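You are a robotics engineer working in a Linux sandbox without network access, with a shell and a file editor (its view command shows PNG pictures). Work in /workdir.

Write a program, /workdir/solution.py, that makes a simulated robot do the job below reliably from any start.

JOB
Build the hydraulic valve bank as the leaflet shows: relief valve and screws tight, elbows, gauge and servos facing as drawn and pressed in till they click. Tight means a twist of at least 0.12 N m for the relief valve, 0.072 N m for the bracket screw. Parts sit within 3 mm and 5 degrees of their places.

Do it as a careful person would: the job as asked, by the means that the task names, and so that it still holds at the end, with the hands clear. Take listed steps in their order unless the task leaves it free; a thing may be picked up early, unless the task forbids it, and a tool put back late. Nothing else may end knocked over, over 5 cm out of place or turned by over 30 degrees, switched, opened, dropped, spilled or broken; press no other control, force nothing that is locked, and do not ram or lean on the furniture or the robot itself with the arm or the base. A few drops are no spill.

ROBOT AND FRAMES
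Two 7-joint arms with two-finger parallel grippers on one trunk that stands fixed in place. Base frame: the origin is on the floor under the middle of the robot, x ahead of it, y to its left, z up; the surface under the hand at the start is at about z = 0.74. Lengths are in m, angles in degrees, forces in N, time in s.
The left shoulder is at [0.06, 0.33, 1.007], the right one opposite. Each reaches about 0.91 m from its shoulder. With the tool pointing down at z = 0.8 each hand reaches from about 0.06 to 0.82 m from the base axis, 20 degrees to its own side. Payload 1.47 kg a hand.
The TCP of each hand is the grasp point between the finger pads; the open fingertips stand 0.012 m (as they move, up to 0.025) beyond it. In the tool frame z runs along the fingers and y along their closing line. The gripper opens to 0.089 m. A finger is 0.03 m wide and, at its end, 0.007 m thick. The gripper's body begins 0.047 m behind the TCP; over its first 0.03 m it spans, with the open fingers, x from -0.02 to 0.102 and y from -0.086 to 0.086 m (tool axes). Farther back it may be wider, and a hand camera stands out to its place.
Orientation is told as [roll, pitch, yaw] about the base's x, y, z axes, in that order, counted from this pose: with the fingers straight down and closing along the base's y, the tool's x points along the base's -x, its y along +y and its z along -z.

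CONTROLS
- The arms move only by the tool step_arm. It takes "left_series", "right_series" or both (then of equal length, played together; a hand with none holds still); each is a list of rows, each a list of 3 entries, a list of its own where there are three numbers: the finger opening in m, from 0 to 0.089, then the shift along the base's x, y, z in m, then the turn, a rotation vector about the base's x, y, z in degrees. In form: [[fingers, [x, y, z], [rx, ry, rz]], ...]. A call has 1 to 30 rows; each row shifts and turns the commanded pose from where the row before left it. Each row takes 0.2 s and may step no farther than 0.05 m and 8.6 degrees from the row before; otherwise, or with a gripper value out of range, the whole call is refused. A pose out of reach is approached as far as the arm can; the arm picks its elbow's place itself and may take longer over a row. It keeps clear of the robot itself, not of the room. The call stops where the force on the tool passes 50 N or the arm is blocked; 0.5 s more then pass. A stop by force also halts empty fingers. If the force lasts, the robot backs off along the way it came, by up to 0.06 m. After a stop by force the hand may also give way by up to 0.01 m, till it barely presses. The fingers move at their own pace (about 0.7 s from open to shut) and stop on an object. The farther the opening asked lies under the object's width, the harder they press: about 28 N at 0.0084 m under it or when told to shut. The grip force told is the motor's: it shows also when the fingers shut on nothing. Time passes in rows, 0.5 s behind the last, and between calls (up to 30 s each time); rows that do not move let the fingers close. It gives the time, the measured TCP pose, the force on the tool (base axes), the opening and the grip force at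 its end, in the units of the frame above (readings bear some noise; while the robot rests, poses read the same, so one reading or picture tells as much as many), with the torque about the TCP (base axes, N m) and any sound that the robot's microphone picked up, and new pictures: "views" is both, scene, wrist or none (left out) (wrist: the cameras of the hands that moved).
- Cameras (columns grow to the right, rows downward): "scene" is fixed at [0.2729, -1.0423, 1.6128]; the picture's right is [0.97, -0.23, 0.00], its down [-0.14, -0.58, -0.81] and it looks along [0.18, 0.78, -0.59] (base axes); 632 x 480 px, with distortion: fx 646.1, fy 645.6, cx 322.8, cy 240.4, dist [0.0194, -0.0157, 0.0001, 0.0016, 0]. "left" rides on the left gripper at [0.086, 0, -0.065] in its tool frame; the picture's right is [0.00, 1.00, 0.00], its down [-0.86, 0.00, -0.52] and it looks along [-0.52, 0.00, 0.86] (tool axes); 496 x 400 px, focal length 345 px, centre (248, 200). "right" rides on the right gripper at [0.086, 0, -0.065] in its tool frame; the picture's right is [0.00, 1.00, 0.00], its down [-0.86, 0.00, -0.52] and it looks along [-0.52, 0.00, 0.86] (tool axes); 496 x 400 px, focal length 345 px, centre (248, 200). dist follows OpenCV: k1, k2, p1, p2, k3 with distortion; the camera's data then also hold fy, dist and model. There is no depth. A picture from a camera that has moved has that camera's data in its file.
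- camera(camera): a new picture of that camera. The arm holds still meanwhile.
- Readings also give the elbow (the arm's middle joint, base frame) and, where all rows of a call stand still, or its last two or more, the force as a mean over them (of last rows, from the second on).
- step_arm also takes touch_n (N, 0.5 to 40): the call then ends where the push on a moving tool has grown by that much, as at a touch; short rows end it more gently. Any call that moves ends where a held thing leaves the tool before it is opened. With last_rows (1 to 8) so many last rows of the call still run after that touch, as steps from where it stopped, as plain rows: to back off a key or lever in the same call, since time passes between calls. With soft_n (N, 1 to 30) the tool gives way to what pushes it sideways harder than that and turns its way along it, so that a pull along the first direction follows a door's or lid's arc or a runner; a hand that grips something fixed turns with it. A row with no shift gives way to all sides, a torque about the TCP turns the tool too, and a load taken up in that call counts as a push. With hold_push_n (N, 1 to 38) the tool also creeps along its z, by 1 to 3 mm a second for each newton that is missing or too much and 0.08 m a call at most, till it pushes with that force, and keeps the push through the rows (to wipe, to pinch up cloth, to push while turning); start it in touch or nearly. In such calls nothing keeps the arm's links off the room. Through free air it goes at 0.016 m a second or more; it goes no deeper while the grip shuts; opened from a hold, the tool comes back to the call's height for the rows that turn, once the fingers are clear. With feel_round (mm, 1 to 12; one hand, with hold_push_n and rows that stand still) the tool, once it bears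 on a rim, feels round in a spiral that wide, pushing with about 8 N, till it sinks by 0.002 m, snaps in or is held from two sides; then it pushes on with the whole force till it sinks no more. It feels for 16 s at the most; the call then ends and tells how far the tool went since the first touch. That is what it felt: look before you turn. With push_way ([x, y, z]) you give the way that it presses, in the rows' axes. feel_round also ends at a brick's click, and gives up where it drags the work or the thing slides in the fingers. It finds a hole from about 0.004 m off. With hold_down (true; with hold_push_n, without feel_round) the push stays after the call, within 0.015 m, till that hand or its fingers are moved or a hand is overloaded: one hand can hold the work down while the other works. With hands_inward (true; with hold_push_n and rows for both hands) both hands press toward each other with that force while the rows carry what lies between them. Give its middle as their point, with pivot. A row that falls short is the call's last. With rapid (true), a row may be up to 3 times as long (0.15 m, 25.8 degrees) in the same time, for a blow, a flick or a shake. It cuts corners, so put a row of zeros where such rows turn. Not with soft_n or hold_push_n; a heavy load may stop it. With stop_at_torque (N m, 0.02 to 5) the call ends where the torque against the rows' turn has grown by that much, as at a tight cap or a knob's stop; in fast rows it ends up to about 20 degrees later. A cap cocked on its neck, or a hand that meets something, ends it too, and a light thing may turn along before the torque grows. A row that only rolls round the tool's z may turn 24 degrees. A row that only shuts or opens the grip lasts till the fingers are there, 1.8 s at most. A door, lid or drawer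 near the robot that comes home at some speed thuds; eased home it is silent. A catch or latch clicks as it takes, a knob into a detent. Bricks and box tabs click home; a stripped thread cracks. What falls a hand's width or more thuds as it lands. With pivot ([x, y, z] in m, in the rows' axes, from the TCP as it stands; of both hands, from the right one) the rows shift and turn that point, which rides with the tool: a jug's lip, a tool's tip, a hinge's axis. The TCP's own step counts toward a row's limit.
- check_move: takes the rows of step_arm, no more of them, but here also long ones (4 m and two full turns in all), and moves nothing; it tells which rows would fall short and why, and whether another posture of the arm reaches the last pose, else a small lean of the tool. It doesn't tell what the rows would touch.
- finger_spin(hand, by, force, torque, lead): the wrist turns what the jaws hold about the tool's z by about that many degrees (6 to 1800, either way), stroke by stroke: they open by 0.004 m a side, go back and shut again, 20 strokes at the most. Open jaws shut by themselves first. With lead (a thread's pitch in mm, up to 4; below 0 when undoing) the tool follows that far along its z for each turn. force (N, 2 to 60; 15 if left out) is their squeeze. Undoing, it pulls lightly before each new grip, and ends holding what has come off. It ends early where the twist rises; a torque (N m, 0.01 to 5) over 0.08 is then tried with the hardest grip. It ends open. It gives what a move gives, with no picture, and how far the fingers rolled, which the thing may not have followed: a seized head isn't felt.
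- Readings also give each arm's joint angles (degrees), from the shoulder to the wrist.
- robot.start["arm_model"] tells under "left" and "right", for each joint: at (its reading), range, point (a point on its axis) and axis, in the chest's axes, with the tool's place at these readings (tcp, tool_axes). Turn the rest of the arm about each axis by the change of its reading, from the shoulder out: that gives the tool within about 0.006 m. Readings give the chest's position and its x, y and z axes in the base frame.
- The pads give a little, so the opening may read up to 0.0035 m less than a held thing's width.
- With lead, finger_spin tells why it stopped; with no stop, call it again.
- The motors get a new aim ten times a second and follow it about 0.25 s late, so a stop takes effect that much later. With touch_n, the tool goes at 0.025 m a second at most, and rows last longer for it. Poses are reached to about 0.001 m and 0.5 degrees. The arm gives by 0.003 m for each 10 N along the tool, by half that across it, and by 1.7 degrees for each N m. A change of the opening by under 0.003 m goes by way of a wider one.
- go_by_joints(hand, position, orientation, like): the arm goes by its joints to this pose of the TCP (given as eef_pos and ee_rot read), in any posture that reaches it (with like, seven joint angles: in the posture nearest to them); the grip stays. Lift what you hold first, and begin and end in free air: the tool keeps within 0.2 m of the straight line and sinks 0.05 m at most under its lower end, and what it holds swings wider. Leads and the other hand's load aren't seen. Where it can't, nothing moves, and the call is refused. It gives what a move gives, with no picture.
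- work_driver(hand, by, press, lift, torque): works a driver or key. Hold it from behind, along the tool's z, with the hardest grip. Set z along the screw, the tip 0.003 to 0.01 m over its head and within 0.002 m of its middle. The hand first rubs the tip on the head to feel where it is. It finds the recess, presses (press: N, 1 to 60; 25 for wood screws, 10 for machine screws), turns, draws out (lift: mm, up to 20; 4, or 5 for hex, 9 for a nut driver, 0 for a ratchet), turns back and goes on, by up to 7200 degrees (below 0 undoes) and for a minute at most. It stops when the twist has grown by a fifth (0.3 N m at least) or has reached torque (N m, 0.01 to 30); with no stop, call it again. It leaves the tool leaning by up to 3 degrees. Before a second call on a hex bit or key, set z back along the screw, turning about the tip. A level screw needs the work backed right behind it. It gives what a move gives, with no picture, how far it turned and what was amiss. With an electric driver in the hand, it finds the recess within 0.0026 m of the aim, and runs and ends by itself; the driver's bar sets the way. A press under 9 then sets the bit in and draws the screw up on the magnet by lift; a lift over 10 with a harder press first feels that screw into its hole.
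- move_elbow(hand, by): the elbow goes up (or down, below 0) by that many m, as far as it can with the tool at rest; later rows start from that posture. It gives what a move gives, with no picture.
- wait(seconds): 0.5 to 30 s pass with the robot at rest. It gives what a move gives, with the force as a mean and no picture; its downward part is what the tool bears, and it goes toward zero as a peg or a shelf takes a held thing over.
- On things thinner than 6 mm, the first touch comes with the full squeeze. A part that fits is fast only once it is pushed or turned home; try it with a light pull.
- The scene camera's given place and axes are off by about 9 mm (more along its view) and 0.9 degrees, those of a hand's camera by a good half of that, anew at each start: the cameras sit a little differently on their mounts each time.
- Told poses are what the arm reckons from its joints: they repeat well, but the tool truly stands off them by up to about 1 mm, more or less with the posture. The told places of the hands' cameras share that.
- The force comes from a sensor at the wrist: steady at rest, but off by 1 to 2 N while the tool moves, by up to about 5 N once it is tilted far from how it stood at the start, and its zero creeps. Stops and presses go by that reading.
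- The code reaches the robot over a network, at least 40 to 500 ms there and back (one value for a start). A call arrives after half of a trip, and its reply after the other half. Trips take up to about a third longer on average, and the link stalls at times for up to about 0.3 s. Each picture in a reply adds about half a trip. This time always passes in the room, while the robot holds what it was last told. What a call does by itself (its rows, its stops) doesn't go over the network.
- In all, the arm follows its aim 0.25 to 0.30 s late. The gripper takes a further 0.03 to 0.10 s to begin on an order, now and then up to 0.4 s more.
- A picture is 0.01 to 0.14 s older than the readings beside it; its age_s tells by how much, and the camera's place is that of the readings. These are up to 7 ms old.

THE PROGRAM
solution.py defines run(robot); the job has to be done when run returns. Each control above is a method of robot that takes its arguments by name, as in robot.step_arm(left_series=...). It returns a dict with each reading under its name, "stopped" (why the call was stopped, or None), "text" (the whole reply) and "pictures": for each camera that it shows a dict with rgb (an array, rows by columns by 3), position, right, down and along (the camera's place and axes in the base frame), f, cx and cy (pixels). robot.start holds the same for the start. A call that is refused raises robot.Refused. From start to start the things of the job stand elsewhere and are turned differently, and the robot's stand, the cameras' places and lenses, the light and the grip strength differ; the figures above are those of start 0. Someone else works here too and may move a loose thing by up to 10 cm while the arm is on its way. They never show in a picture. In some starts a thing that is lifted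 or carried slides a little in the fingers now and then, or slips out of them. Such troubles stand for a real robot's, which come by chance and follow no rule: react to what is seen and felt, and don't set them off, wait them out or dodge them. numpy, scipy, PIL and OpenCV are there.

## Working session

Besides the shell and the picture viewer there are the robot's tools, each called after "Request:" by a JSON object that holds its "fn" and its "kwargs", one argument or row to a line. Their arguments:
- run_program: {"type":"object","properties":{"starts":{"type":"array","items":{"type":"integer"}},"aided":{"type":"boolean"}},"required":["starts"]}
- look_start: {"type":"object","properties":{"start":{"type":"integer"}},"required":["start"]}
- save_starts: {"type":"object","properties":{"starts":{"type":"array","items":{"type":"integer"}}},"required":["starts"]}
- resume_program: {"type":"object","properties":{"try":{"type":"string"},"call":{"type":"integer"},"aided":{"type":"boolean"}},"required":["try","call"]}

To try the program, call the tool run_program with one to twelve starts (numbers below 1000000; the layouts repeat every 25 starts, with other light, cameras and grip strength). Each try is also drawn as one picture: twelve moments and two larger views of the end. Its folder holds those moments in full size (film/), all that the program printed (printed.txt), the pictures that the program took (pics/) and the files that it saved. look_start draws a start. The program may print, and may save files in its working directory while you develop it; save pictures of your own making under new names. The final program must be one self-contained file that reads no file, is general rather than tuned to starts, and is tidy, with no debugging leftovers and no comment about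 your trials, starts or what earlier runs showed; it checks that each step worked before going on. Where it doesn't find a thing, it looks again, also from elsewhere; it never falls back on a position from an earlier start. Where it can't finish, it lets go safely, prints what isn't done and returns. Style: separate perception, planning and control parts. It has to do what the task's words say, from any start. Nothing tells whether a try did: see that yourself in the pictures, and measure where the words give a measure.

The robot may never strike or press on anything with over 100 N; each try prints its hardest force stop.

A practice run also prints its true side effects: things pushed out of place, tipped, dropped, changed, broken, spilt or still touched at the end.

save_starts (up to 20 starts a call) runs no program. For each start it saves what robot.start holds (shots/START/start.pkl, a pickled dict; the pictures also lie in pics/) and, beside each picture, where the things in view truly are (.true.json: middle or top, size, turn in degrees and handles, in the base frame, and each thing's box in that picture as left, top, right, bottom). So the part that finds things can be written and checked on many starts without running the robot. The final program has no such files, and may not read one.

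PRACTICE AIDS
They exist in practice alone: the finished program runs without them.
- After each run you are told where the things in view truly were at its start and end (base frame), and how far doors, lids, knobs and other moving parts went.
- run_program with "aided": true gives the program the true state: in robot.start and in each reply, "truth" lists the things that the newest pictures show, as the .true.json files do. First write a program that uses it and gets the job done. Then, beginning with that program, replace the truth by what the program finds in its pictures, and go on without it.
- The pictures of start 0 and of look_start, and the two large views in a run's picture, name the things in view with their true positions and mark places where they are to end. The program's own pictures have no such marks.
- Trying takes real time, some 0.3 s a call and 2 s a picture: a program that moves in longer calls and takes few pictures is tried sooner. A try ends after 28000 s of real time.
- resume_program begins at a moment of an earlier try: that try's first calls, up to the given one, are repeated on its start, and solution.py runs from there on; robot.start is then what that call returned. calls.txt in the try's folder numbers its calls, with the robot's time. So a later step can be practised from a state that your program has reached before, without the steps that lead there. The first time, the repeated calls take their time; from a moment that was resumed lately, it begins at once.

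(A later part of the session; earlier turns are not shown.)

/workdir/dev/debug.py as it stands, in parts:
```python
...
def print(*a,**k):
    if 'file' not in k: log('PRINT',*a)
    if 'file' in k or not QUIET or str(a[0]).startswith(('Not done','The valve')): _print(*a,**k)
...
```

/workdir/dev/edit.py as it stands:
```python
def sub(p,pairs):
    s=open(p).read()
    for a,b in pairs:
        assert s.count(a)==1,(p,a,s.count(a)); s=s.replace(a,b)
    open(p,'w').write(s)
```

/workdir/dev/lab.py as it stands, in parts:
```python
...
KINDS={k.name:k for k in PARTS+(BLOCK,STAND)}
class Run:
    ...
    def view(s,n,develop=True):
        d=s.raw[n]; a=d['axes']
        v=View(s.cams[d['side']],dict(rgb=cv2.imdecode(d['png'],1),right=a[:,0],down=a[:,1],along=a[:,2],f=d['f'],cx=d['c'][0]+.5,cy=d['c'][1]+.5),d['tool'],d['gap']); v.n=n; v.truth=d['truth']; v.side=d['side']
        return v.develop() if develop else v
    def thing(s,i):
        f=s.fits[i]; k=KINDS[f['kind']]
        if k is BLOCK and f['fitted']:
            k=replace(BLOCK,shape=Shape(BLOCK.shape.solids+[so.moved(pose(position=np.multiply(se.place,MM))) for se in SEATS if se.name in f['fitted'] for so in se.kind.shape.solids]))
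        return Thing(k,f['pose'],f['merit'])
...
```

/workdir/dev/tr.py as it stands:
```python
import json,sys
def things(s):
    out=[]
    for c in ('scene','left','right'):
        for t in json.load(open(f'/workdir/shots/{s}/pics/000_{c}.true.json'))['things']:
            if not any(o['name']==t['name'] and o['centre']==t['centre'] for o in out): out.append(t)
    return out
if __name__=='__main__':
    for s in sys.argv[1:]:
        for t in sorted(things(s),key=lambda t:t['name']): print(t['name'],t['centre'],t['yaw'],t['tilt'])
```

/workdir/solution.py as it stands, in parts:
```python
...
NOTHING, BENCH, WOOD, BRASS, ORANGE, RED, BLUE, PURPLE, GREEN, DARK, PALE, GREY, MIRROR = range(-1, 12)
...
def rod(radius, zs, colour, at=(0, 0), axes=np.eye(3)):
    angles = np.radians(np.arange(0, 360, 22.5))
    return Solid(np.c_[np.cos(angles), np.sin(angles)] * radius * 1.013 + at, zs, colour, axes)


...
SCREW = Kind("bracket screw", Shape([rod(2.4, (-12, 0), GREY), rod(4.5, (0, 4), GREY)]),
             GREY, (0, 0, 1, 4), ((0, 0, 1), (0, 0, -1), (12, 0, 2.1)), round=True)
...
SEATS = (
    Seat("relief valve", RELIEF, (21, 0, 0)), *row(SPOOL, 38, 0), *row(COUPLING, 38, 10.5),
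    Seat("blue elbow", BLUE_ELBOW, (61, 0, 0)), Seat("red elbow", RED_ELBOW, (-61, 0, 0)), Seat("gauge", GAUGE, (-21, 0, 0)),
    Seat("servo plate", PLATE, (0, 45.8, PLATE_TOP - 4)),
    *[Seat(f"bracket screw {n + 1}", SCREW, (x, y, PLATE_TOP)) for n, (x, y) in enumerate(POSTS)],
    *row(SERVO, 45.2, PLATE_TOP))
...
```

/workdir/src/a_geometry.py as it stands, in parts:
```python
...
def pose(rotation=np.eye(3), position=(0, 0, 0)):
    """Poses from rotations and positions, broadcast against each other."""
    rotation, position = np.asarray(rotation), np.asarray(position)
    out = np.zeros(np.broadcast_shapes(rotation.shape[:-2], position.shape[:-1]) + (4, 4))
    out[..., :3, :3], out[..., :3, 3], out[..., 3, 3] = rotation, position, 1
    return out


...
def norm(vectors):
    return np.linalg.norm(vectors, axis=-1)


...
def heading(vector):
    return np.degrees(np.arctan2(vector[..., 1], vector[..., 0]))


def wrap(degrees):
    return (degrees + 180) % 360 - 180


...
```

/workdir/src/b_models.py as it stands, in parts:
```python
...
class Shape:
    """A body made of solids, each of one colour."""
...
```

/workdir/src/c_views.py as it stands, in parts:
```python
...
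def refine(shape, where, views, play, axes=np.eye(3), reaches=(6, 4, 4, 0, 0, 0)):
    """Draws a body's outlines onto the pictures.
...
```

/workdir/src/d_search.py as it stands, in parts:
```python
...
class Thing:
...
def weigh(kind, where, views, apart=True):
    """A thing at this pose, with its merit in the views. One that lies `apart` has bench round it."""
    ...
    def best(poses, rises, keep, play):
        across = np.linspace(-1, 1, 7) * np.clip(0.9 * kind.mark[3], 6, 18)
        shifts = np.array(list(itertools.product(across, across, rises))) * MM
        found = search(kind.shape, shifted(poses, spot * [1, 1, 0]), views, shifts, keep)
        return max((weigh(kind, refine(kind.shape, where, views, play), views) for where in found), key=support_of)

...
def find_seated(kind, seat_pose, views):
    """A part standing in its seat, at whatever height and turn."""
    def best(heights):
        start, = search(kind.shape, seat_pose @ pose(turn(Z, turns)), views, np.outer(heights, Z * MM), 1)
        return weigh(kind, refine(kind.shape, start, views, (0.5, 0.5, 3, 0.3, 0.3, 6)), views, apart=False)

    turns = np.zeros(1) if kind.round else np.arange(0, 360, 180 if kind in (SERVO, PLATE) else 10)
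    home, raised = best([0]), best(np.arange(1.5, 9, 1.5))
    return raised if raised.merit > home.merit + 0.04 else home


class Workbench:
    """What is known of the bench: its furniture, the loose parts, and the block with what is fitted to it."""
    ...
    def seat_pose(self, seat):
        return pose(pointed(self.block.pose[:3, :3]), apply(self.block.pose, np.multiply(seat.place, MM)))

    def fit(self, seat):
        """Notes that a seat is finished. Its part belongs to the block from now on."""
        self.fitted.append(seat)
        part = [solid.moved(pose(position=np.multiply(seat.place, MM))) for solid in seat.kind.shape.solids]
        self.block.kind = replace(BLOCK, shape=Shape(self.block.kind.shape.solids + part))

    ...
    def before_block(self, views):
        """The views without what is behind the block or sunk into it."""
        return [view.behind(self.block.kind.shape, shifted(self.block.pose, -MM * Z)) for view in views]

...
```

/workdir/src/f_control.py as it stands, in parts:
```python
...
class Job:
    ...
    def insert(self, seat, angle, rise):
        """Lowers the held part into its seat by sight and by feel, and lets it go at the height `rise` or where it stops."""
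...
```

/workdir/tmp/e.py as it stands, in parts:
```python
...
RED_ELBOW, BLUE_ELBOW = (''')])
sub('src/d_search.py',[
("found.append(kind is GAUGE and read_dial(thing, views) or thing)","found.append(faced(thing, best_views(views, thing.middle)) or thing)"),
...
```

```bash
cd /workdir && cat dev/debug.py dev/build.py dev/lab.py dev/show.py dev/resume.py dev/sum.sh dev/lg.sh dev/edit.py; ls runs | tail -30; df -h /workdir | tail -1
```

```text
# ---------------------------------------------------------------- debug hooks
import pickle, time, traceback, sys
np.set_printoptions(precision=1,suppress=True,linewidth=200)
LOG=open('log.txt','w'); T0=[0.0]; DEPTH=[0]; TRUTH={}; NCALL=[0]; VIEWS=[]; FITS=[]; JOB=[None]; R0=time.time()
NAMES={'valve block':'valve block','servo plate':'servo plate','servo':'valve servo','red elbow':'red elbow','blue elbow':'blue elbow','gauge':'pressure gauge','relief valve':'relief valve','spool':'valve spool','coupling':'shaft coupling','bracket screw':'bracket screw'}
def log(*a):
    print(f"{T0[0]:6.1f} #{NCALL[0]:<4}"+' '*DEPTH[0],*a,file=LOG); LOG.flush()
_print=print
def print(*a,**k):
    if 'file' not in k: log('PRINT',*a)
    if 'file' in k or not QUIET or str(a[0]).startswith(('Not done','The valve')): _print(*a,**k)
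class Spy:
    def __init__(s,robot): s.r=robot; s.start=robot.start; s.Refused=robot.Refused
    def __getattr__(s,name):
        def call(**k):
            try: r=getattr(s.r,name)(**k)
            except s.Refused as e: log('REFUSED',name,str(e)[:200]); raise
            NCALL[0]+=1; T0[0]=r.get('time_s',T0[0])
            if r.get('truth') and name=='camera': TRUTH['now']=r['truth']
            side=k.get('hand') or ('left' if 'left_series' in k else 'right')
            extra=[l[:110] for l in r.get('text','').split('\n') if l and not l.startswith(('left','right','chest','time_s','truth'))]
            if name=='camera' and 'heard' in r.get('text',''): log(' . camera heard',r['text'].partition('heard')[2][:30])
            if name!='camera' and (VERBOSE or extra or any(o in k for o in ('touch_n','torque','hold_push_n'))):
                opts={a:b for a,b in k.items() if a not in ('left_series','right_series','hand','position','orientation','like')}
                log(' .',name[:4],opts or '',np.array(r[side+'_eef_pos'])*1000,'f',np.array(r[side+'_force']),f"tz{r[side+'_wrist_torque'][2]} gap{r[side+'_finger_gap']*1000:.1f} g{r[side+'_gripper_force']} j7 {r[side+'_joint angles'][6]}",'|'.join(extra).replace('the force on the tool changed by as much as was asked','TOUCH'))
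            return r
        return call
def err(t,where=None):
    where=t.pose if where is None else where
    c=apply(where,t.kind.shape.middle)
    tr=[x for x in TRUTH.get('now',[]) if x['name']==NAMES.get(t.kind.name)]
    s=f"{t.kind.name} m{t.merit:.2f} {where[:3,3]*1000} yaw{heading(where[:3,0]):.1f} up{np.round(where[2,:3]*100).astype(int)}"
    if tr and t.kind.name!='valve block':
        x=min(tr,key=lambda x:norm(c-x['centre'])); s+=f" e{(c-x['centre'])*1000} tyaw{x['yaw']} tilt{x['tilt']}"
    elif tr:
        x=tr[0]; s+=f" e{(apply(where,np.array([0,28.5,0])*MM)-x['centre'])[:2]*1000} tyaw{x['yaw']}"
    return s
def show(v):
    if isinstance(v,Thing): return err(v)
    if isinstance(v,Seat): return v.name
    if isinstance(v,Kind): return v.name
    if isinstance(v,Stance): return f"{v.side} {v.tool[:3,3]*1000} tilt{angle_between(v.tool[:3,2],-Z):.0f} q{np.round(v.joints).astype(int)}"
    if isinstance(v,Hold): return f"hold w{v.width*1000:.0f} slant{angle_between(v.tool[:3,2],-Z):.0f} {inverse(v.tool)[:3,3]*1000}"+' ROUGH'*v.rough
    if isinstance(v,View): return f"v{v.n}"
    if isinstance(v,(list,tuple)): return '('+', '.join(show(x) for x in v)+')'
    if isinstance(v,(float,np.floating)): return f"{v:.4g}"
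    if isinstance(v,np.ndarray) and v.shape==(4,4): return f"{v[:3,3]*1000} up{np.round(v[2,:3]*100).astype(int)}"
    return str(v)[:60]
def trace(cls,name,before=True,after=False):
    f=getattr(cls,name)
    def g(self,*a,**k):
        if before: log(name,*[show(x) for x in a])
        DEPTH[0]+=1; t=time.time()
        try: r=f(self,*a,**k)
        finally: DEPTH[0]-=1
        if after: log('=',name,show(r),f"[{time.time()-t:.0f}s]" if time.time()-t>3 else '')
        return r
    setattr(cls,name,g)
for n in 'survey examine look_for look_for_block pick lay_down insert check fasten fill park'.split(): trace(Job,n)
trace(Job,'travel'); trace(Job,'find_placed',False,True); trace(Workbench,'search',False,True)
for n in 'grasp seating laying last_grip'.split(): trace(Planner,n,False,True)
_picture=Arm.picture
def picture(self):
    v=_picture(self); v.n=NCALL[0]
    VIEWS.append(dict(n=v.n,side=self.side,tool=v.tool,gap=v.gap,axes=v.told_axes,f=v.focal,c=v.centre,truth=TRUTH.get('now'),png=cv2.imencode('.png',v.rgb.astype(np.uint8))[1]))
    return v
Arm.picture=picture
def note_fit(tag,thing,views,where=None):
    FITS.append(dict(tag=tag,kind=thing.kind.name,pose=thing.pose if where is None else where,merit=thing.merit,views=[v.n for v in views],fitted=[s.name for s in JOB[0].bench.fitted]))
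    log('~',tag,len(FITS)-1,show(views[:4]),err(thing,where))
_follow=follow
def follow(thing,views,*a,**k):
    r=_follow(thing,views,*a,**k); note_fit('follow',r,views); 
    d=inverse(thing.pose)@r.pose; log('     moved',(r.pose-thing.pose)[:3,3]*1000,np.degrees(rotvec(r.pose[:3,:3]@thing.pose[:3,:3].T))) if thing.kind.name!='valve block' else 0
    return r
_held=find_held
def find_held(part,view):
    r=_held(part,view); log('     HELD',('SLID' if r is not part.pose else 'kept'),err(Thing(part.kind,view.tool@r)).split('up')[1]); return r
_seated=find_seated
def find_seated(kind,where,views):
    r=_seated(kind,where,views); note_fit('seated',r,views); log('     off',(inverse(where)@r.pose)[:3,3]*1000); return r
_fit_at=fit_at
def fit_at(kind,spot,views,floors):
    r=_fit_at(kind,spot,views,floors)
    if r.merit>0.3: note_fit('fit',r,views)
    return r
_stroke=Arm.stroke
def stroke(self,start,width,angle,push,step,twist):
    r=_stroke(self,start,width,angle,push,step,twist)
    if (r or step<10) and 'truth' in self.robot.start:
        self.robot.camera(camera=self.side); log('  STROKE',twist,r,[(t['name'][:7],t['yaw'],t['centre'][2]) for t in TRUTH['now'] if t['name'] in ('valve block','bracket screw' if width<.015 else 'relief valve')])
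    return r
Arm.stroke=stroke
_init=Job.__init__
def init(self,robot): _init(self,robot); JOB[0]=self
Job.__init__=init
_run=run
QUIET=True; VERBOSE=False
# ---- checkpoints
import io, zlib, base64
STATES={}; RESUME=None
SHARED={f'k{i}':k for i,k in enumerate(PARTS+(BLOCK,STAND))}|{f's{i}':s for i,s in enumerate(SEATS)}
CLASSES={c.__name__:c for c in (Thing,Hold,Camera,Workbench,Arm,Chain,Kind,Shape,Solid,Job)}
class Pk(pickle.Pickler):
    def persistent_id(s,o):
        if isinstance(o,Spy): return 'robot'
        if isinstance(o,Kind) and o.name=='valve block': return 'k9'
        if isinstance(o,type) and o.__name__ in CLASSES: return 'c'+o.__name__
        if isinstance(o,(Kind,Seat)): return next(n for n,x in SHARED.items() if x is o)
def freeze(job):
    b=io.BytesIO(); Pk(b,2).dump(job); return zlib.compress(b.getvalue())
def thaw(data,robot):
    class Un(pickle.Unpickler):
        def persistent_load(s,n): return robot if n=='robot' else CLASSES[n[1:]] if n[0]=='c' else SHARED[n]
    job=Un(io.BytesIO(zlib.decompress(data))).load(); done,job.bench.fitted=job.bench.fitted,[]
    for seat in done: job.bench.fit(seat)
    job.__dict__.setdefault('setbacks',0)
    return job
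_step=Job.step
def step(self,seat):
    try: STATES[NCALL[0]]=freeze(self)
    except Exception as e: log('nofreeze',repr(e)[:100])
    _step(self,seat)
Job.step=step
def run(robot):
    spy=Spy(robot)
    try:
        if RESUME:
            NCALL[0]=RESUME[0]; job=JOB[0]=thaw(base64.b85decode(RESUME[1]),spy)
            try: resumed(job)
            finally: job.leave()
        else: _run(spy)
    except Exception: log(traceback.format_exc()); _print(traceback.format_exc()[-600:])
    finally:
        j=JOB[0]; log('END real',time.time()-R0,'cpu',time.process_time())
        pickle.dump(dict(views=VIEWS,fits=FITS,states=STATES,cams={s:(a.camera.mount,a.camera.bench) for s,a in j.arms.items()},outline=j.bench.outline,furniture=j.bench.furniture),open('log.pkl','wb'))
UNTIL=16
def resumed(job):
    while len(job.bench.fitted)<UNTIL and job.fill(next_seat(job.bench)): pass
import glob,sys,re
src='\n'.join(open(f).read().rstrip('\n')+'\n' if i==0 else open(f).read().rstrip('\n')+'\n' for i,f in enumerate(sorted(glob.glob('/workdir/src/[a-z]_*.py'))))
src=re.sub(r'\n+(# =+\n# \w)',r'\n\n\n\1',src)
if sys.argv[1:]==['final']: src=''.join(l for l in src.splitlines(True) if '#DBG' not in l)
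else: src+=open('/workdir/dev/debug.py').read()+'\n'+'\n'.join(open(a).read() if a.endswith('.py') else a for a in sys.argv[1:])+'\n'
compile(src,'solution.py','exec'); open('/workdir/solution.py','w').write(src); print(len(src.splitlines()),'lines')
import pickle,glob,time,sys,json,os
sys.path.insert(0,'/workdir/dev')
from util import montage
from tr import things as true_things
for f in sorted(glob.glob('/workdir/src/[a-z]_*.py')): exec(compile(open(f).read(),f,'exec'))
np.set_printoptions(precision=2,suppress=True,linewidth=170)
STARTS=[0,4,8,11,12,13,14,15,16,17,19,20,23,24]
def rawlog(s):
    L=pickle.load(open(glob.glob(f'/workdir/runs/02[12]_start{s}/log.pkl')[0],'rb'))
    for l in L: l['pic']['rgb']=cv2.imdecode(l['pic']['rgb'],1)
    return L
def load7():
    L=pickle.load(open('/workdir/runs/007_start7/log.pkl','rb')); cams={h:Camera() for h in ('left','right')}
    V=[View(cams[l['hand']],l['pic'],pose(l['R'],l['p']),l['gap']) for l in L]
    cams['left'].calibrate(V[:4]); cams['right'].calibrate(V[33:37])
    return cams,V
def draw(view,items,zoom=1,crop=None,img=None):
    im=(view.rgb if img is None else img).astype(np.uint8)
    o=np.zeros(2)
    if crop is not None:
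        c,r=crop; u=view.project(np.asarray(c))[0]; o=np.round(u-r); im=cv2.warpAffine(im,np.float32([[1,0,-o[0]],[0,1,-o[1]]]),(2*r,2*r))
    im=cv2.resize(im,None,fx=zoom,fy=zoom,interpolation=cv2.INTER_CUBIC)
    for sh,w in items:
        p=view.edge_offsets(sh,w,0)[0]
        for u in (view.project(p)[0]-o+0.5)*zoom-0.5: cv2.circle(im,tuple(np.round(u*8).astype(int).tolist()),6,(0,255,255),-1,cv2.LINE_AA,3)
    return im
PAL=np.array([(200,180,130),(120,60,20),(255,220,0),(255,120,0),(255,0,0),(0,60,255),(170,0,220),(0,170,0),(20,20,20),(0,220,220),(128,128,128),(128,128,128),(128,128,128)],np.uint8)
def classes(v):
    im=PAL[v.shown]; im[v.free<FAR]//=3; return im

def survey(s):
    """calibrated cameras and (undeveloped) survey views, plus truth"""
    L=rawlog(s); cams={h:Camera() for h in ('left','right')}; V={h:[] for h in cams}; T=[]
    for h in cams:
        ls=[l for l in L if l['hand']==h]
        vs=[View(cams[h],l['pic'],l['tcp'],l['gap']) for l in ls]
        cams[h].calibrate(vs[:3])
        V[h]=[v for v,l in zip(vs,ls) if l['tag']=='survey']
        cams[h].learn_bench(V[h])
    for l in L:
        for t in l['truth'] or []:
            if not any(o['name']==t['name'] and np.allclose(o['centre'],t['centre'],atol=0.003) for o in T): T.append(t)
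    return cams,V,T

KINDS={k.name:k for k in PARTS+(BLOCK,STAND)}
class Run:
    def __init__(s,name):
        s.dir=glob.glob(f'/workdir/runs/{name}')[0]; s.D=pickle.load(open(s.dir+'/log.pkl','rb')); s.cams={}
        for h,(m,b) in s.D['cams'].items(): c=Camera(); c.mount,c.bench=m,b; s.cams[h]=c
        s.raw={v['n']:v for v in s.D['views']}; s.fits=s.D['fits']
    def view(s,n,develop=True):
        d=s.raw[n]; a=d['axes']
        v=View(s.cams[d['side']],dict(rgb=cv2.imdecode(d['png'],1),right=a[:,0],down=a[:,1],along=a[:,2],f=d['f'],cx=d['c'][0]+.5,cy=d['c'][1]+.5),d['tool'],d['gap']); v.n=n; v.truth=d['truth']; v.side=d['side']
        return v.develop() if develop else v
    def thing(s,i):
        f=s.fits[i]; k=KINDS[f['kind']]
        if k is BLOCK and f['fitted']:
            k=replace(BLOCK,shape=Shape(BLOCK.shape.solids+[so.moved(pose(position=np.multiply(se.place,MM))) for se in SEATS if se.name in f['fitted'] for so in se.kind.shape.solids]))
        return Thing(k,f['pose'],f['merit'])
    def show(s,i,cls=True,size=240,k=0):
        t=s.thing(i); v=s.view(s.fits[i]['views'][k]); r=int(min(250,max(30,1.7*t.kind.shape.radius*v.focal/v.project(t.middle)[1])))
        out=[draw(v,[(t.kind.shape,t.pose)],zoom=size/2/r,crop=(t.middle,r))]
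        if cls: out.append(draw(v,[],zoom=size/2/r,crop=(t.middle,r),img=classes(v)))
        out=[cv2.resize(o,(size,size)) for o in out]
        cv2.putText(out[0],f"{i} {t.merit:.2f}",(2,14),0,.5,(255,255,255),2); cv2.putText(out[0],f"{i} {t.merit:.2f}",(2,14),0,.5,(0,0,0),1)
        return out

def load_job(name,call):
    import io,zlib
    D=pickle.load(open(f"/workdir/runs/{name.replace('_','_start')}/log.pkl",'rb'))['states']; n=max(k for k in D if k<=call)
    SH={f'k{i}':k for i,k in enumerate(PARTS+(BLOCK,STAND))}|{f's{i}':s for i,s in enumerate(SEATS)}
    class Un(pickle.Unpickler):
        def persistent_load(s,n): return None if n=='robot' else globals()[n[1:]] if n[0]=='c' else SH[n]
    job=Un(io.BytesIO(zlib.decompress(D[n]))).load(); done,job.bench.fitted=job.bench.fitted,[]
    for seat in done: job.bench.fit(seat)
    job.__dict__.setdefault('setbacks',0)
    return job
exec(open('dev/lab.py').read())
ims=[]; cls=True; size=240; cols=6
for a in sys.argv[1:]:
    if a=='-n': cls=False
    elif a.startswith('-s'): size=int(a[2:]); cols=1440//size
    elif '_' in a: R=Run(a.replace('_','_start'))
    elif a[0]=='v': ims.append(cv2.resize(R.view(int(a[1:]),False).rgb.astype(np.uint8),(size,size)))
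    else: ims+=R.show(int(a),cls,size)
montage(ims,cols,'tmp/a.png')
# python dev/resume.py 025_7 CALL [extra lines]  -> builds solution.py resuming at the last checkpoint <= CALL
import sys,pickle,base64,subprocess
D=pickle.load(open(f"/workdir/runs/{sys.argv[1].replace('_','_start')}/log.pkl",'rb'))['states']
n=max(k for k in D if k<=int(sys.argv[2])); print('resume at call',n)
open('/workdir/tmp/state.py','w').write(f"RESUME=({n},{base64.b85encode(D[n])!r})\n")
subprocess.run([sys.executable,'/workdir/dev/build.py','/workdir/tmp/state.py']+sys.argv[3:])
# usage: sum.sh RUN [starts]  - mishaps per start, repeated lines folded
r=$1; shift
for d in ${@:-$(ls -d runs/${r}_start* | sed 's/.*_start//')}; do echo "== $d $(grep END runs/${r}_start$d/log.txt | awk '{printf "t%d real%d cpu%d",$1,$5,$7}')"; grep -E "PRINT|Error|heard: (pop|thud|crack)" runs/${r}_start$d/log.txt | sed -E 's/ +/ /g; s/^ ?[0-9.]+ //; s/ \. .*heard/ heard/; s/PRINT //' | awk '{k=$0; sub(/^#[0-9]+ /,"",k); if(!(k in n)){o[++c]=k}; if(n[k]++<4)w[k]=w[k] $1} END{for(i=1;i<=c;i++) print "  " w[o[i]] (n[o[i]]>4?" x" n[o[i]]:""), substr(o[i],1,90)}'; done
# usage: lg.sh run_start from to [grep -v pattern]
grep -v "~ fit" runs/${1/_/_start}/log.txt | awk -v a=$2 -v b=$3 '{n=substr($2,2)+0; if (n>=a && n<=b) print}' | grep -v -E "${4:-XXXX}" | sed -E 's/ +/ /g; s/\[ /[/g; s/stop_at_torque/sat/; s/\{.touch_n.: ([0-9.]+)\}/t\1/; s/ \(left hand\)| \(right hand\)//; s/the twist at the wrist rose to the torque asked for/TWIST/; s/; the commanded.*//; s/; the comm?a?n?d?e?d?$//' | cut -c1-${W:-170}
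def sub(p,pairs):
    s=open(p).read()
    for a,b in pairs:
        assert s.count(a)==1,(p,a,s.count(a)); s=s.replace(a,b)
    open(p,'w').write(s)
022_start4
022_start8
023_start0
023_start7
023_start8
024_start0
024_start7
024_start8
025_start0
025_start7
025_start8
026_start0
027_start0
028_start0
028_start13
028_start7
028_start8
029_start0
030_start0
030_start1
030_start17
030_start19
030_start2
030_start23
030_start7
030_start8
031_start2
032_start2
033_start7
034_start2
/dev/vda        252G  3.5G   78G   5% /
```

```bash
cd /workdir && cat > tmp/e1.py <<'EOF'
import sys; sys.path.insert(0,'dev')
from edit import sub
sub('src/d_search.py',[("""        return weigh(kind, refine(kind.shape, start, views, (0.5, 0.5, 3, 0.3, 0.3, 6)), views, apart=False)
""","""        fits = [refine(kind.shape, start, views, (0.5, 0.5, rise, 0.3, 0.3, 6), reaches=reaches) for reaches in ((0, 0, 0), (4, 4, 0, 0))]
        return max((weigh(kind, where, views, apart=False) for where in fits), key=lambda fit: fit.merit)
"""),("    def best(heights):\n        start,","    def best(heights, rise):\n        start,"),
("best([0]), best(np.arange(1.5, 9, 1.5))","best([0], 0.5), best(np.arange(1.5, 9, 1.5), 2)")])
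EOF
python tmp/e1.py; cat > tmp/t1.py <<'EOF'
exec(open('dev/lab.py').read())
import re
for name in ('030_start7','030_start2','030_start1','030_start8'):
    R=Run(name); lastblock=None
    for i,f in enumerate(R.fits):
        if f['kind']=='valve block': lastblock=i
        if f['tag']=='seated' and f['kind'] in sys.argv[1].split(','):
            b=Workbench(); b.block=R.thing(lastblock); k=KINDS[f['kind']]
            seat=min((s for s in SEATS if s.kind is k),key=lambda s:norm((b.seat_pose(s)-f['pose'])[:3,3]))
            V=[R.view(n) for n in f['views']]; W=b.before_block(V); sp=b.seat_pose(seat)
            out=f"{name[4:]} {i} {seat.name} old m{f['merit']:.2f} h{(f['pose']-sp)[2,3]*1000:.1f}"
            alts=[k]
            if k is SCREW: alts.append(replace(k,shape=Shape([rod(2.4,(-12,0),MIRROR),rod(4.5,(0,3.8),MIRROR),rod(4.5,(3.8,4),GREY)])))
            for kk in alts:
                t=find_seated(kk,sp,W); out+=f" | m{t.merit:.2f} h{(t.pose-sp)[2,3]*1000:.1f} yaw{wrap(heading(t.pose[:3,0])-heading(sp[:3,0])):.0f}"
            tr=[x for x in (V[0].truth or []) if x['name'].endswith(k.name.split()[-1]) and norm(np.array(x['centre'][:2])-sp[:2,3])<.012]
            print(out,[(x['centre'][2],round(wrap(x['yaw']-heading(sp[:3,0])))) for x in tr])
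EOF
python tmp/t1.py "gauge,bracket screw,servo" 2>&1 | cut -c1-150 | head -90
```

```text
start7 150 gauge old m0.98 h-0.7 | m0.90 h-0.3 yaw0 [(0.766, 0)]
start7 173 bracket screw 1 old m0.68 h3.5 | m0.74 h3.7 yaw-0 | m0.89 h0.4 yaw1 [(0.799, 148)]
start7 175 bracket screw 1 old m0.59 h3.6 | m0.74 h3.7 yaw-0 | m0.88 h3.8 yaw-1 [(0.799, 148)]
start7 177 bracket screw 1 old m0.57 h3.8 | m0.76 h3.3 yaw-1 | m0.85 h0.4 yaw-1 [(0.799, 43)]
start7 179 bracket screw 1 old m0.59 h3.6 | m0.74 h3.7 yaw0 | m0.84 h0.4 yaw-1 [(0.799, 43)]
start7 181 bracket screw 1 old m0.55 h3.0 | m0.75 h2.7 yaw1 | m0.91 h0.7 yaw0 [(0.799, -76)]
start7 183 bracket screw 1 old m0.53 h3.0 | m0.73 h2.9 yaw-0 | m0.91 h0.7 yaw0 [(0.799, -76)]
start7 185 bracket screw 1 old m0.48 h6.9 | m0.73 h3.2 yaw0 | m0.89 h0.7 yaw0 [(0.798, 127)]
start7 187 bracket screw 1 old m0.61 h2.9 | m0.75 h3.1 yaw-1 | m0.91 h0.7 yaw0 [(0.798, 128)]
start7 189 bracket screw 1 old m0.43 h5.8 | m0.67 h0.1 yaw-0 | m0.89 h0.5 yaw-1 [(0.798, -126)]
start7 191 bracket screw 1 old m0.40 h5.9 | m0.69 h2.2 yaw-1 | m0.90 h0.5 yaw0 [(0.798, -126)]
start7 193 bracket screw 1 old m0.40 h5.8 | m0.69 h2.2 yaw-0 | m0.91 h0.5 yaw1 [(0.798, -126)]
start7 195 bracket screw 1 old m0.48 h1.9 | m0.70 h1.8 yaw0 | m0.88 h1.4 yaw1 [(0.798, -126)]
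start7 197 bracket screw 1 old m0.46 h2.4 | m0.67 h0.3 yaw-1 | m0.91 h0.6 yaw1 [(0.798, -126)]
start7 199 bracket screw 1 old m0.52 h6.3 | m0.74 h2.8 yaw-0 | m0.92 h0.6 yaw-1 [(0.798, -175)]
start7 201 bracket screw 1 old m0.47 h6.2 | m0.71 h2.6 yaw-0 | m0.91 h0.6 yaw-0 [(0.798, -175)]
start7 203 bracket screw 1 old m0.48 h2.6 | m0.71 h2.6 yaw0 | m0.94 h0.7 yaw1 [(0.798, 131)]
start7 205 bracket screw 1 old m0.48 h2.6 | m0.70 h0.3 yaw-0 | m0.93 h0.7 yaw1 [(0.798, 131)]
start7 207 bracket screw 1 old m0.48 h5.8 | m0.68 h2.1 yaw1 | m0.90 h0.6 yaw1 [(0.797, 70)]
start7 209 bracket screw 1 old m0.41 h2.4 | m0.65 h0.2 yaw-0 | m0.89 h0.6 yaw0 [(0.797, 70)]
start7 211 bracket screw 1 old m0.43 h2.4 | m0.65 h0.3 yaw-0 | m0.89 h0.6 yaw-0 [(0.797, 70)]
start7 213 bracket screw 1 old m0.45 h5.4 | m0.66 h0.2 yaw-0 | m0.91 h0.5 yaw-1 [(0.797, 70)]
start7 215 bracket screw 1 old m0.42 h1.8 | m0.68 h0.3 yaw-1 | m0.90 h0.5 yaw1 [(0.797, 2)]
start7 227 bracket screw 2 old m0.60 h6.6 | m0.78 h3.3 yaw-0 | m0.87 h0.5 yaw-1 []
start7 229 bracket screw 2 old m0.57 h6.9 | m0.73 h3.3 yaw-1 | m0.90 h0.7 yaw-1 []
start7 231 bracket screw 2 old m0.58 h6.6 | m0.71 h3.3 yaw-1 | m0.88 h0.7 yaw1 []
start7 233 bracket screw 2 old m0.59 h6.4 | m0.75 h3.0 yaw0 | m0.87 h3.0 yaw0 []
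start7 235 bracket screw 2 old m0.57 h5.7 | m0.73 h2.0 yaw-0 | m0.91 h0.5 yaw-1 []
start7 237 bracket screw 2 old m0.50 h6.4 | m0.68 h0.2 yaw-0 | m0.91 h0.5 yaw-0 []
start7 239 bracket screw 2 old m0.47 h1.7 | m0.75 h1.4 yaw-0 | m0.90 h0.4 yaw-1 []
start7 254 servo 3 old m0.70 h2.3 | m0.74 h2.3 yaw0 [(0.803, 0)]
start7 256 servo 3 old m0.52 h3.0 | m0.62 h0.8 yaw-0 [(0.803, 0)]
start7 258 servo 3 old m0.39 h1.2 | m0.46 h0.3 yaw-1 [(0.802, 0)]
start7 260 servo 3 old m0.57 h0.7 | m0.62 h0.4 yaw-0 [(0.802, 0)]
start7 277 servo 2 old m0.66 h0.2 | m0.77 h0.0 yaw-0 [(0.802, 0)]
start7 279 servo 2 old m0.51 h0.4 | m0.61 h0.1 yaw-1 [(0.802, 0)]
start7 281 servo 2 old m0.50 h0.9 | m0.62 h-0.0 yaw-1 [(0.802, 0)]
start7 295 servo 1 old m0.67 h2.4 | m0.63 h0.2 yaw-179 [(0.803, -179)]
start2 157 gauge old m0.98 h-0.4 | m0.94 h-0.4 yaw3 [(0.766, 61)]
start2 159 gauge old m0.98 h-0.5 | m0.94 h-0.2 yaw8 [(0.766, 61)]
start2 161 gauge old m0.68 h3.2 | m0.93 h0.4 yaw3 [(0.766, 35)]
start2 163 gauge old m0.93 h0.4 | m0.93 h0.1 yaw-1 [(0.766, 35)]
start2 165 gauge old m0.73 h5.8 | m0.91 h-0.2 yaw0 [(0.766, 19)]
start2 167 gauge old m0.95 h9.5 | m0.92 h-0.0 yaw-1 [(0.766, 19)]
start2 169 gauge old m0.96 h9.4 | m0.93 h0.3 yaw-3 [(0.766, 19)]
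start8 141 gauge old m0.98 h-3.0 | m0.97 h-0.6 yaw0 [(0.766, 0)]
start8 164 bracket screw 1 old m0.58 h7.2 | m0.73 h3.4 yaw-0 | m0.90 h0.9 yaw-1 []
start8 166 bracket screw 1 old m0.59 h3.1 | m0.71 h3.2 yaw-0 | m0.91 h0.9 yaw-2 []
start8 168 bracket screw 1 old m0.53 h3.4 | m0.72 h3.1 yaw0 | m0.88 h0.8 yaw2 []
start8 170 bracket screw 1 old m0.61 h3.1 | m0.72 h3.1 yaw-1 | m0.92 h0.9 yaw-2 []
start8 172 bracket screw 1 old m0.50 h2.7 | m0.71 h2.9 yaw-0 | m0.92 h0.7 yaw-0 []
start8 174 bracket screw 1 old m0.53 h2.7 | m0.71 h2.9 yaw0 | m0.90 h0.8 yaw-1 []
start8 176 bracket screw 1 old m0.51 h3.4 | m0.69 h0.3 yaw-0 | m0.92 h0.6 yaw0 []
start8 178 bracket screw 1 old m0.57 h2.3 | m0.69 h0.4 yaw-0 | m0.92 h0.7 yaw-0 []
start8 180 bracket screw 1 old m0.43 h6.2 | m0.67 h0.3 yaw-1 | m0.92 h0.5 yaw-1 []
start8 182 bracket screw 1 old m0.45 h2.1 | m0.67 h0.3 yaw-1 | m0.90 h0.5 yaw-2 []
start8 184 bracket screw 1 old m0.40 h5.7 | m0.66 h0.2 yaw0 | m0.90 h0.4 yaw0 []
start8 186 bracket screw 1 old m0.46 h2.0 | m0.67 h0.7 yaw0 | m0.86 h1.6 yaw2 []
start8 188 bracket screw 1 old m0.42 h1.4 | m0.68 h0.2 yaw-1 | m0.94 h0.4 yaw-1 []
start8 190 bracket screw 1 old m0.37 h1.4 | m0.66 h0.2 yaw-0 | m0.92 h0.4 yaw-0 []
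start8 192 bracket screw 1 old m0.61 h4.0 | m0.72 h0.3 yaw0 | m0.89 h0.9 yaw-1 []
start8 194 bracket screw 1 old m0.52 h5.3 | m0.66 h0.2 yaw0 | m0.89 h0.4 yaw1 []
start8 196 bracket screw 1 old m0.52 h5.3 | m0.63 h0.1 yaw1 | m0.89 h0.4 yaw1 []
start8 198 bracket screw 1 old m0.50 h5.3 | m0.62 h0.1 yaw0 | m0.88 h0.5 yaw-0 []
start8 200 bracket screw 1 old m0.51 h1.2 | m0.66 h0.2 yaw1 | m0.89 h0.3 yaw-3 []
start8 213 bracket screw 2 old m0.52 h3.4 | m0.72 h3.4 yaw-1 | m0.90 h0.9 yaw0 [(0.799, 175)]
start8 215 bracket screw 2 old m0.61 h3.6 | m0.73 h3.6 yaw0 | m0.93 h1.0 yaw1 [(0.799, 175)]
start8 217 bracket screw 2 old m0.53 h7.4 | m0.71 h3.2 yaw-0 | m0.89 h0.9 yaw-0 [(0.799, -73)]
start8 219 bracket screw 2 old m0.59 h3.3 | m0.72 h3.0 yaw0 | m0.91 h1.0 yaw-2 [(0.799, -73)]
start8 221 bracket screw 2 old m0.55 h6.3 | m0.72 h2.6 yaw-1 | m0.93 h0.8 yaw-2 [(0.798, 68)]
start8 223 bracket screw 2 old m0.58 h2.6 | m0.71 h2.4 yaw-1 | m0.90 h0.7 yaw-2 [(0.798, 68)]
start8 225 bracket screw 2 old m0.43 h5.2 | m0.65 h0.2 yaw-1 | m0.89 h0.4 yaw0 [(0.797, 100)]
start8 227 bracket screw 2 old m0.46 h1.7 | m0.67 h0.2 yaw-0 | m0.92 h0.5 yaw2 [(0.797, 100)]
start8 229 bracket screw 2 old m0.45 h5.5 | m0.66 h0.2 yaw-0 | m0.91 h0.4 yaw-1 [(0.797, 86)]
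start8 231 bracket screw 2 old m0.48 h1.4 | m0.69 h0.2 yaw0 | m0.92 h0.4 yaw-1 [(0.797, 86)]
start8 233 bracket screw 2 old m0.43 h5.4 | m0.66 h0.2 yaw-1 | m0.90 h0.4 yaw0 [(0.797, 46)]
start8 235 bracket screw 2 old m0.43 h5.3 | m0.67 h0.2 yaw1 | m0.92 h0.3 yaw-0 [(0.797, 46)]
start8 237 bracket screw 2 old m0.43 h4.8 | m0.64 h0.1 yaw-0 | m0.91 h0.3 yaw-2 [(0.797, -140)]
start8 239 bracket screw 2 old m0.45 h5.0 | m0.64 h0.1 yaw1 | m0.88 h0.3 yaw1 [(0.797, -140)]
start8 241 bracket screw 2 old m0.45 h1.1 | m0.66 h0.1 yaw-0 | m0.89 h0.3 yaw-1 [(0.797, -140)]
start8 243 bracket screw 2 old m0.48 h1.7 | m0.69 h1.8 yaw-0 | m0.90 h0.5 yaw-1 [(0.797, -140)]
start8 245 bracket screw 2 old m0.39 h4.8 | m0.66 h0.1 yaw-0 | m0.86 h0.2 yaw1 [(0.797, 63)]
start8 247 bracket screw 2 old m0.35 h5.1 | m0.66 h0.3 yaw0 | m0.85 h0.9 yaw-1 [(0.797, 63)]
```

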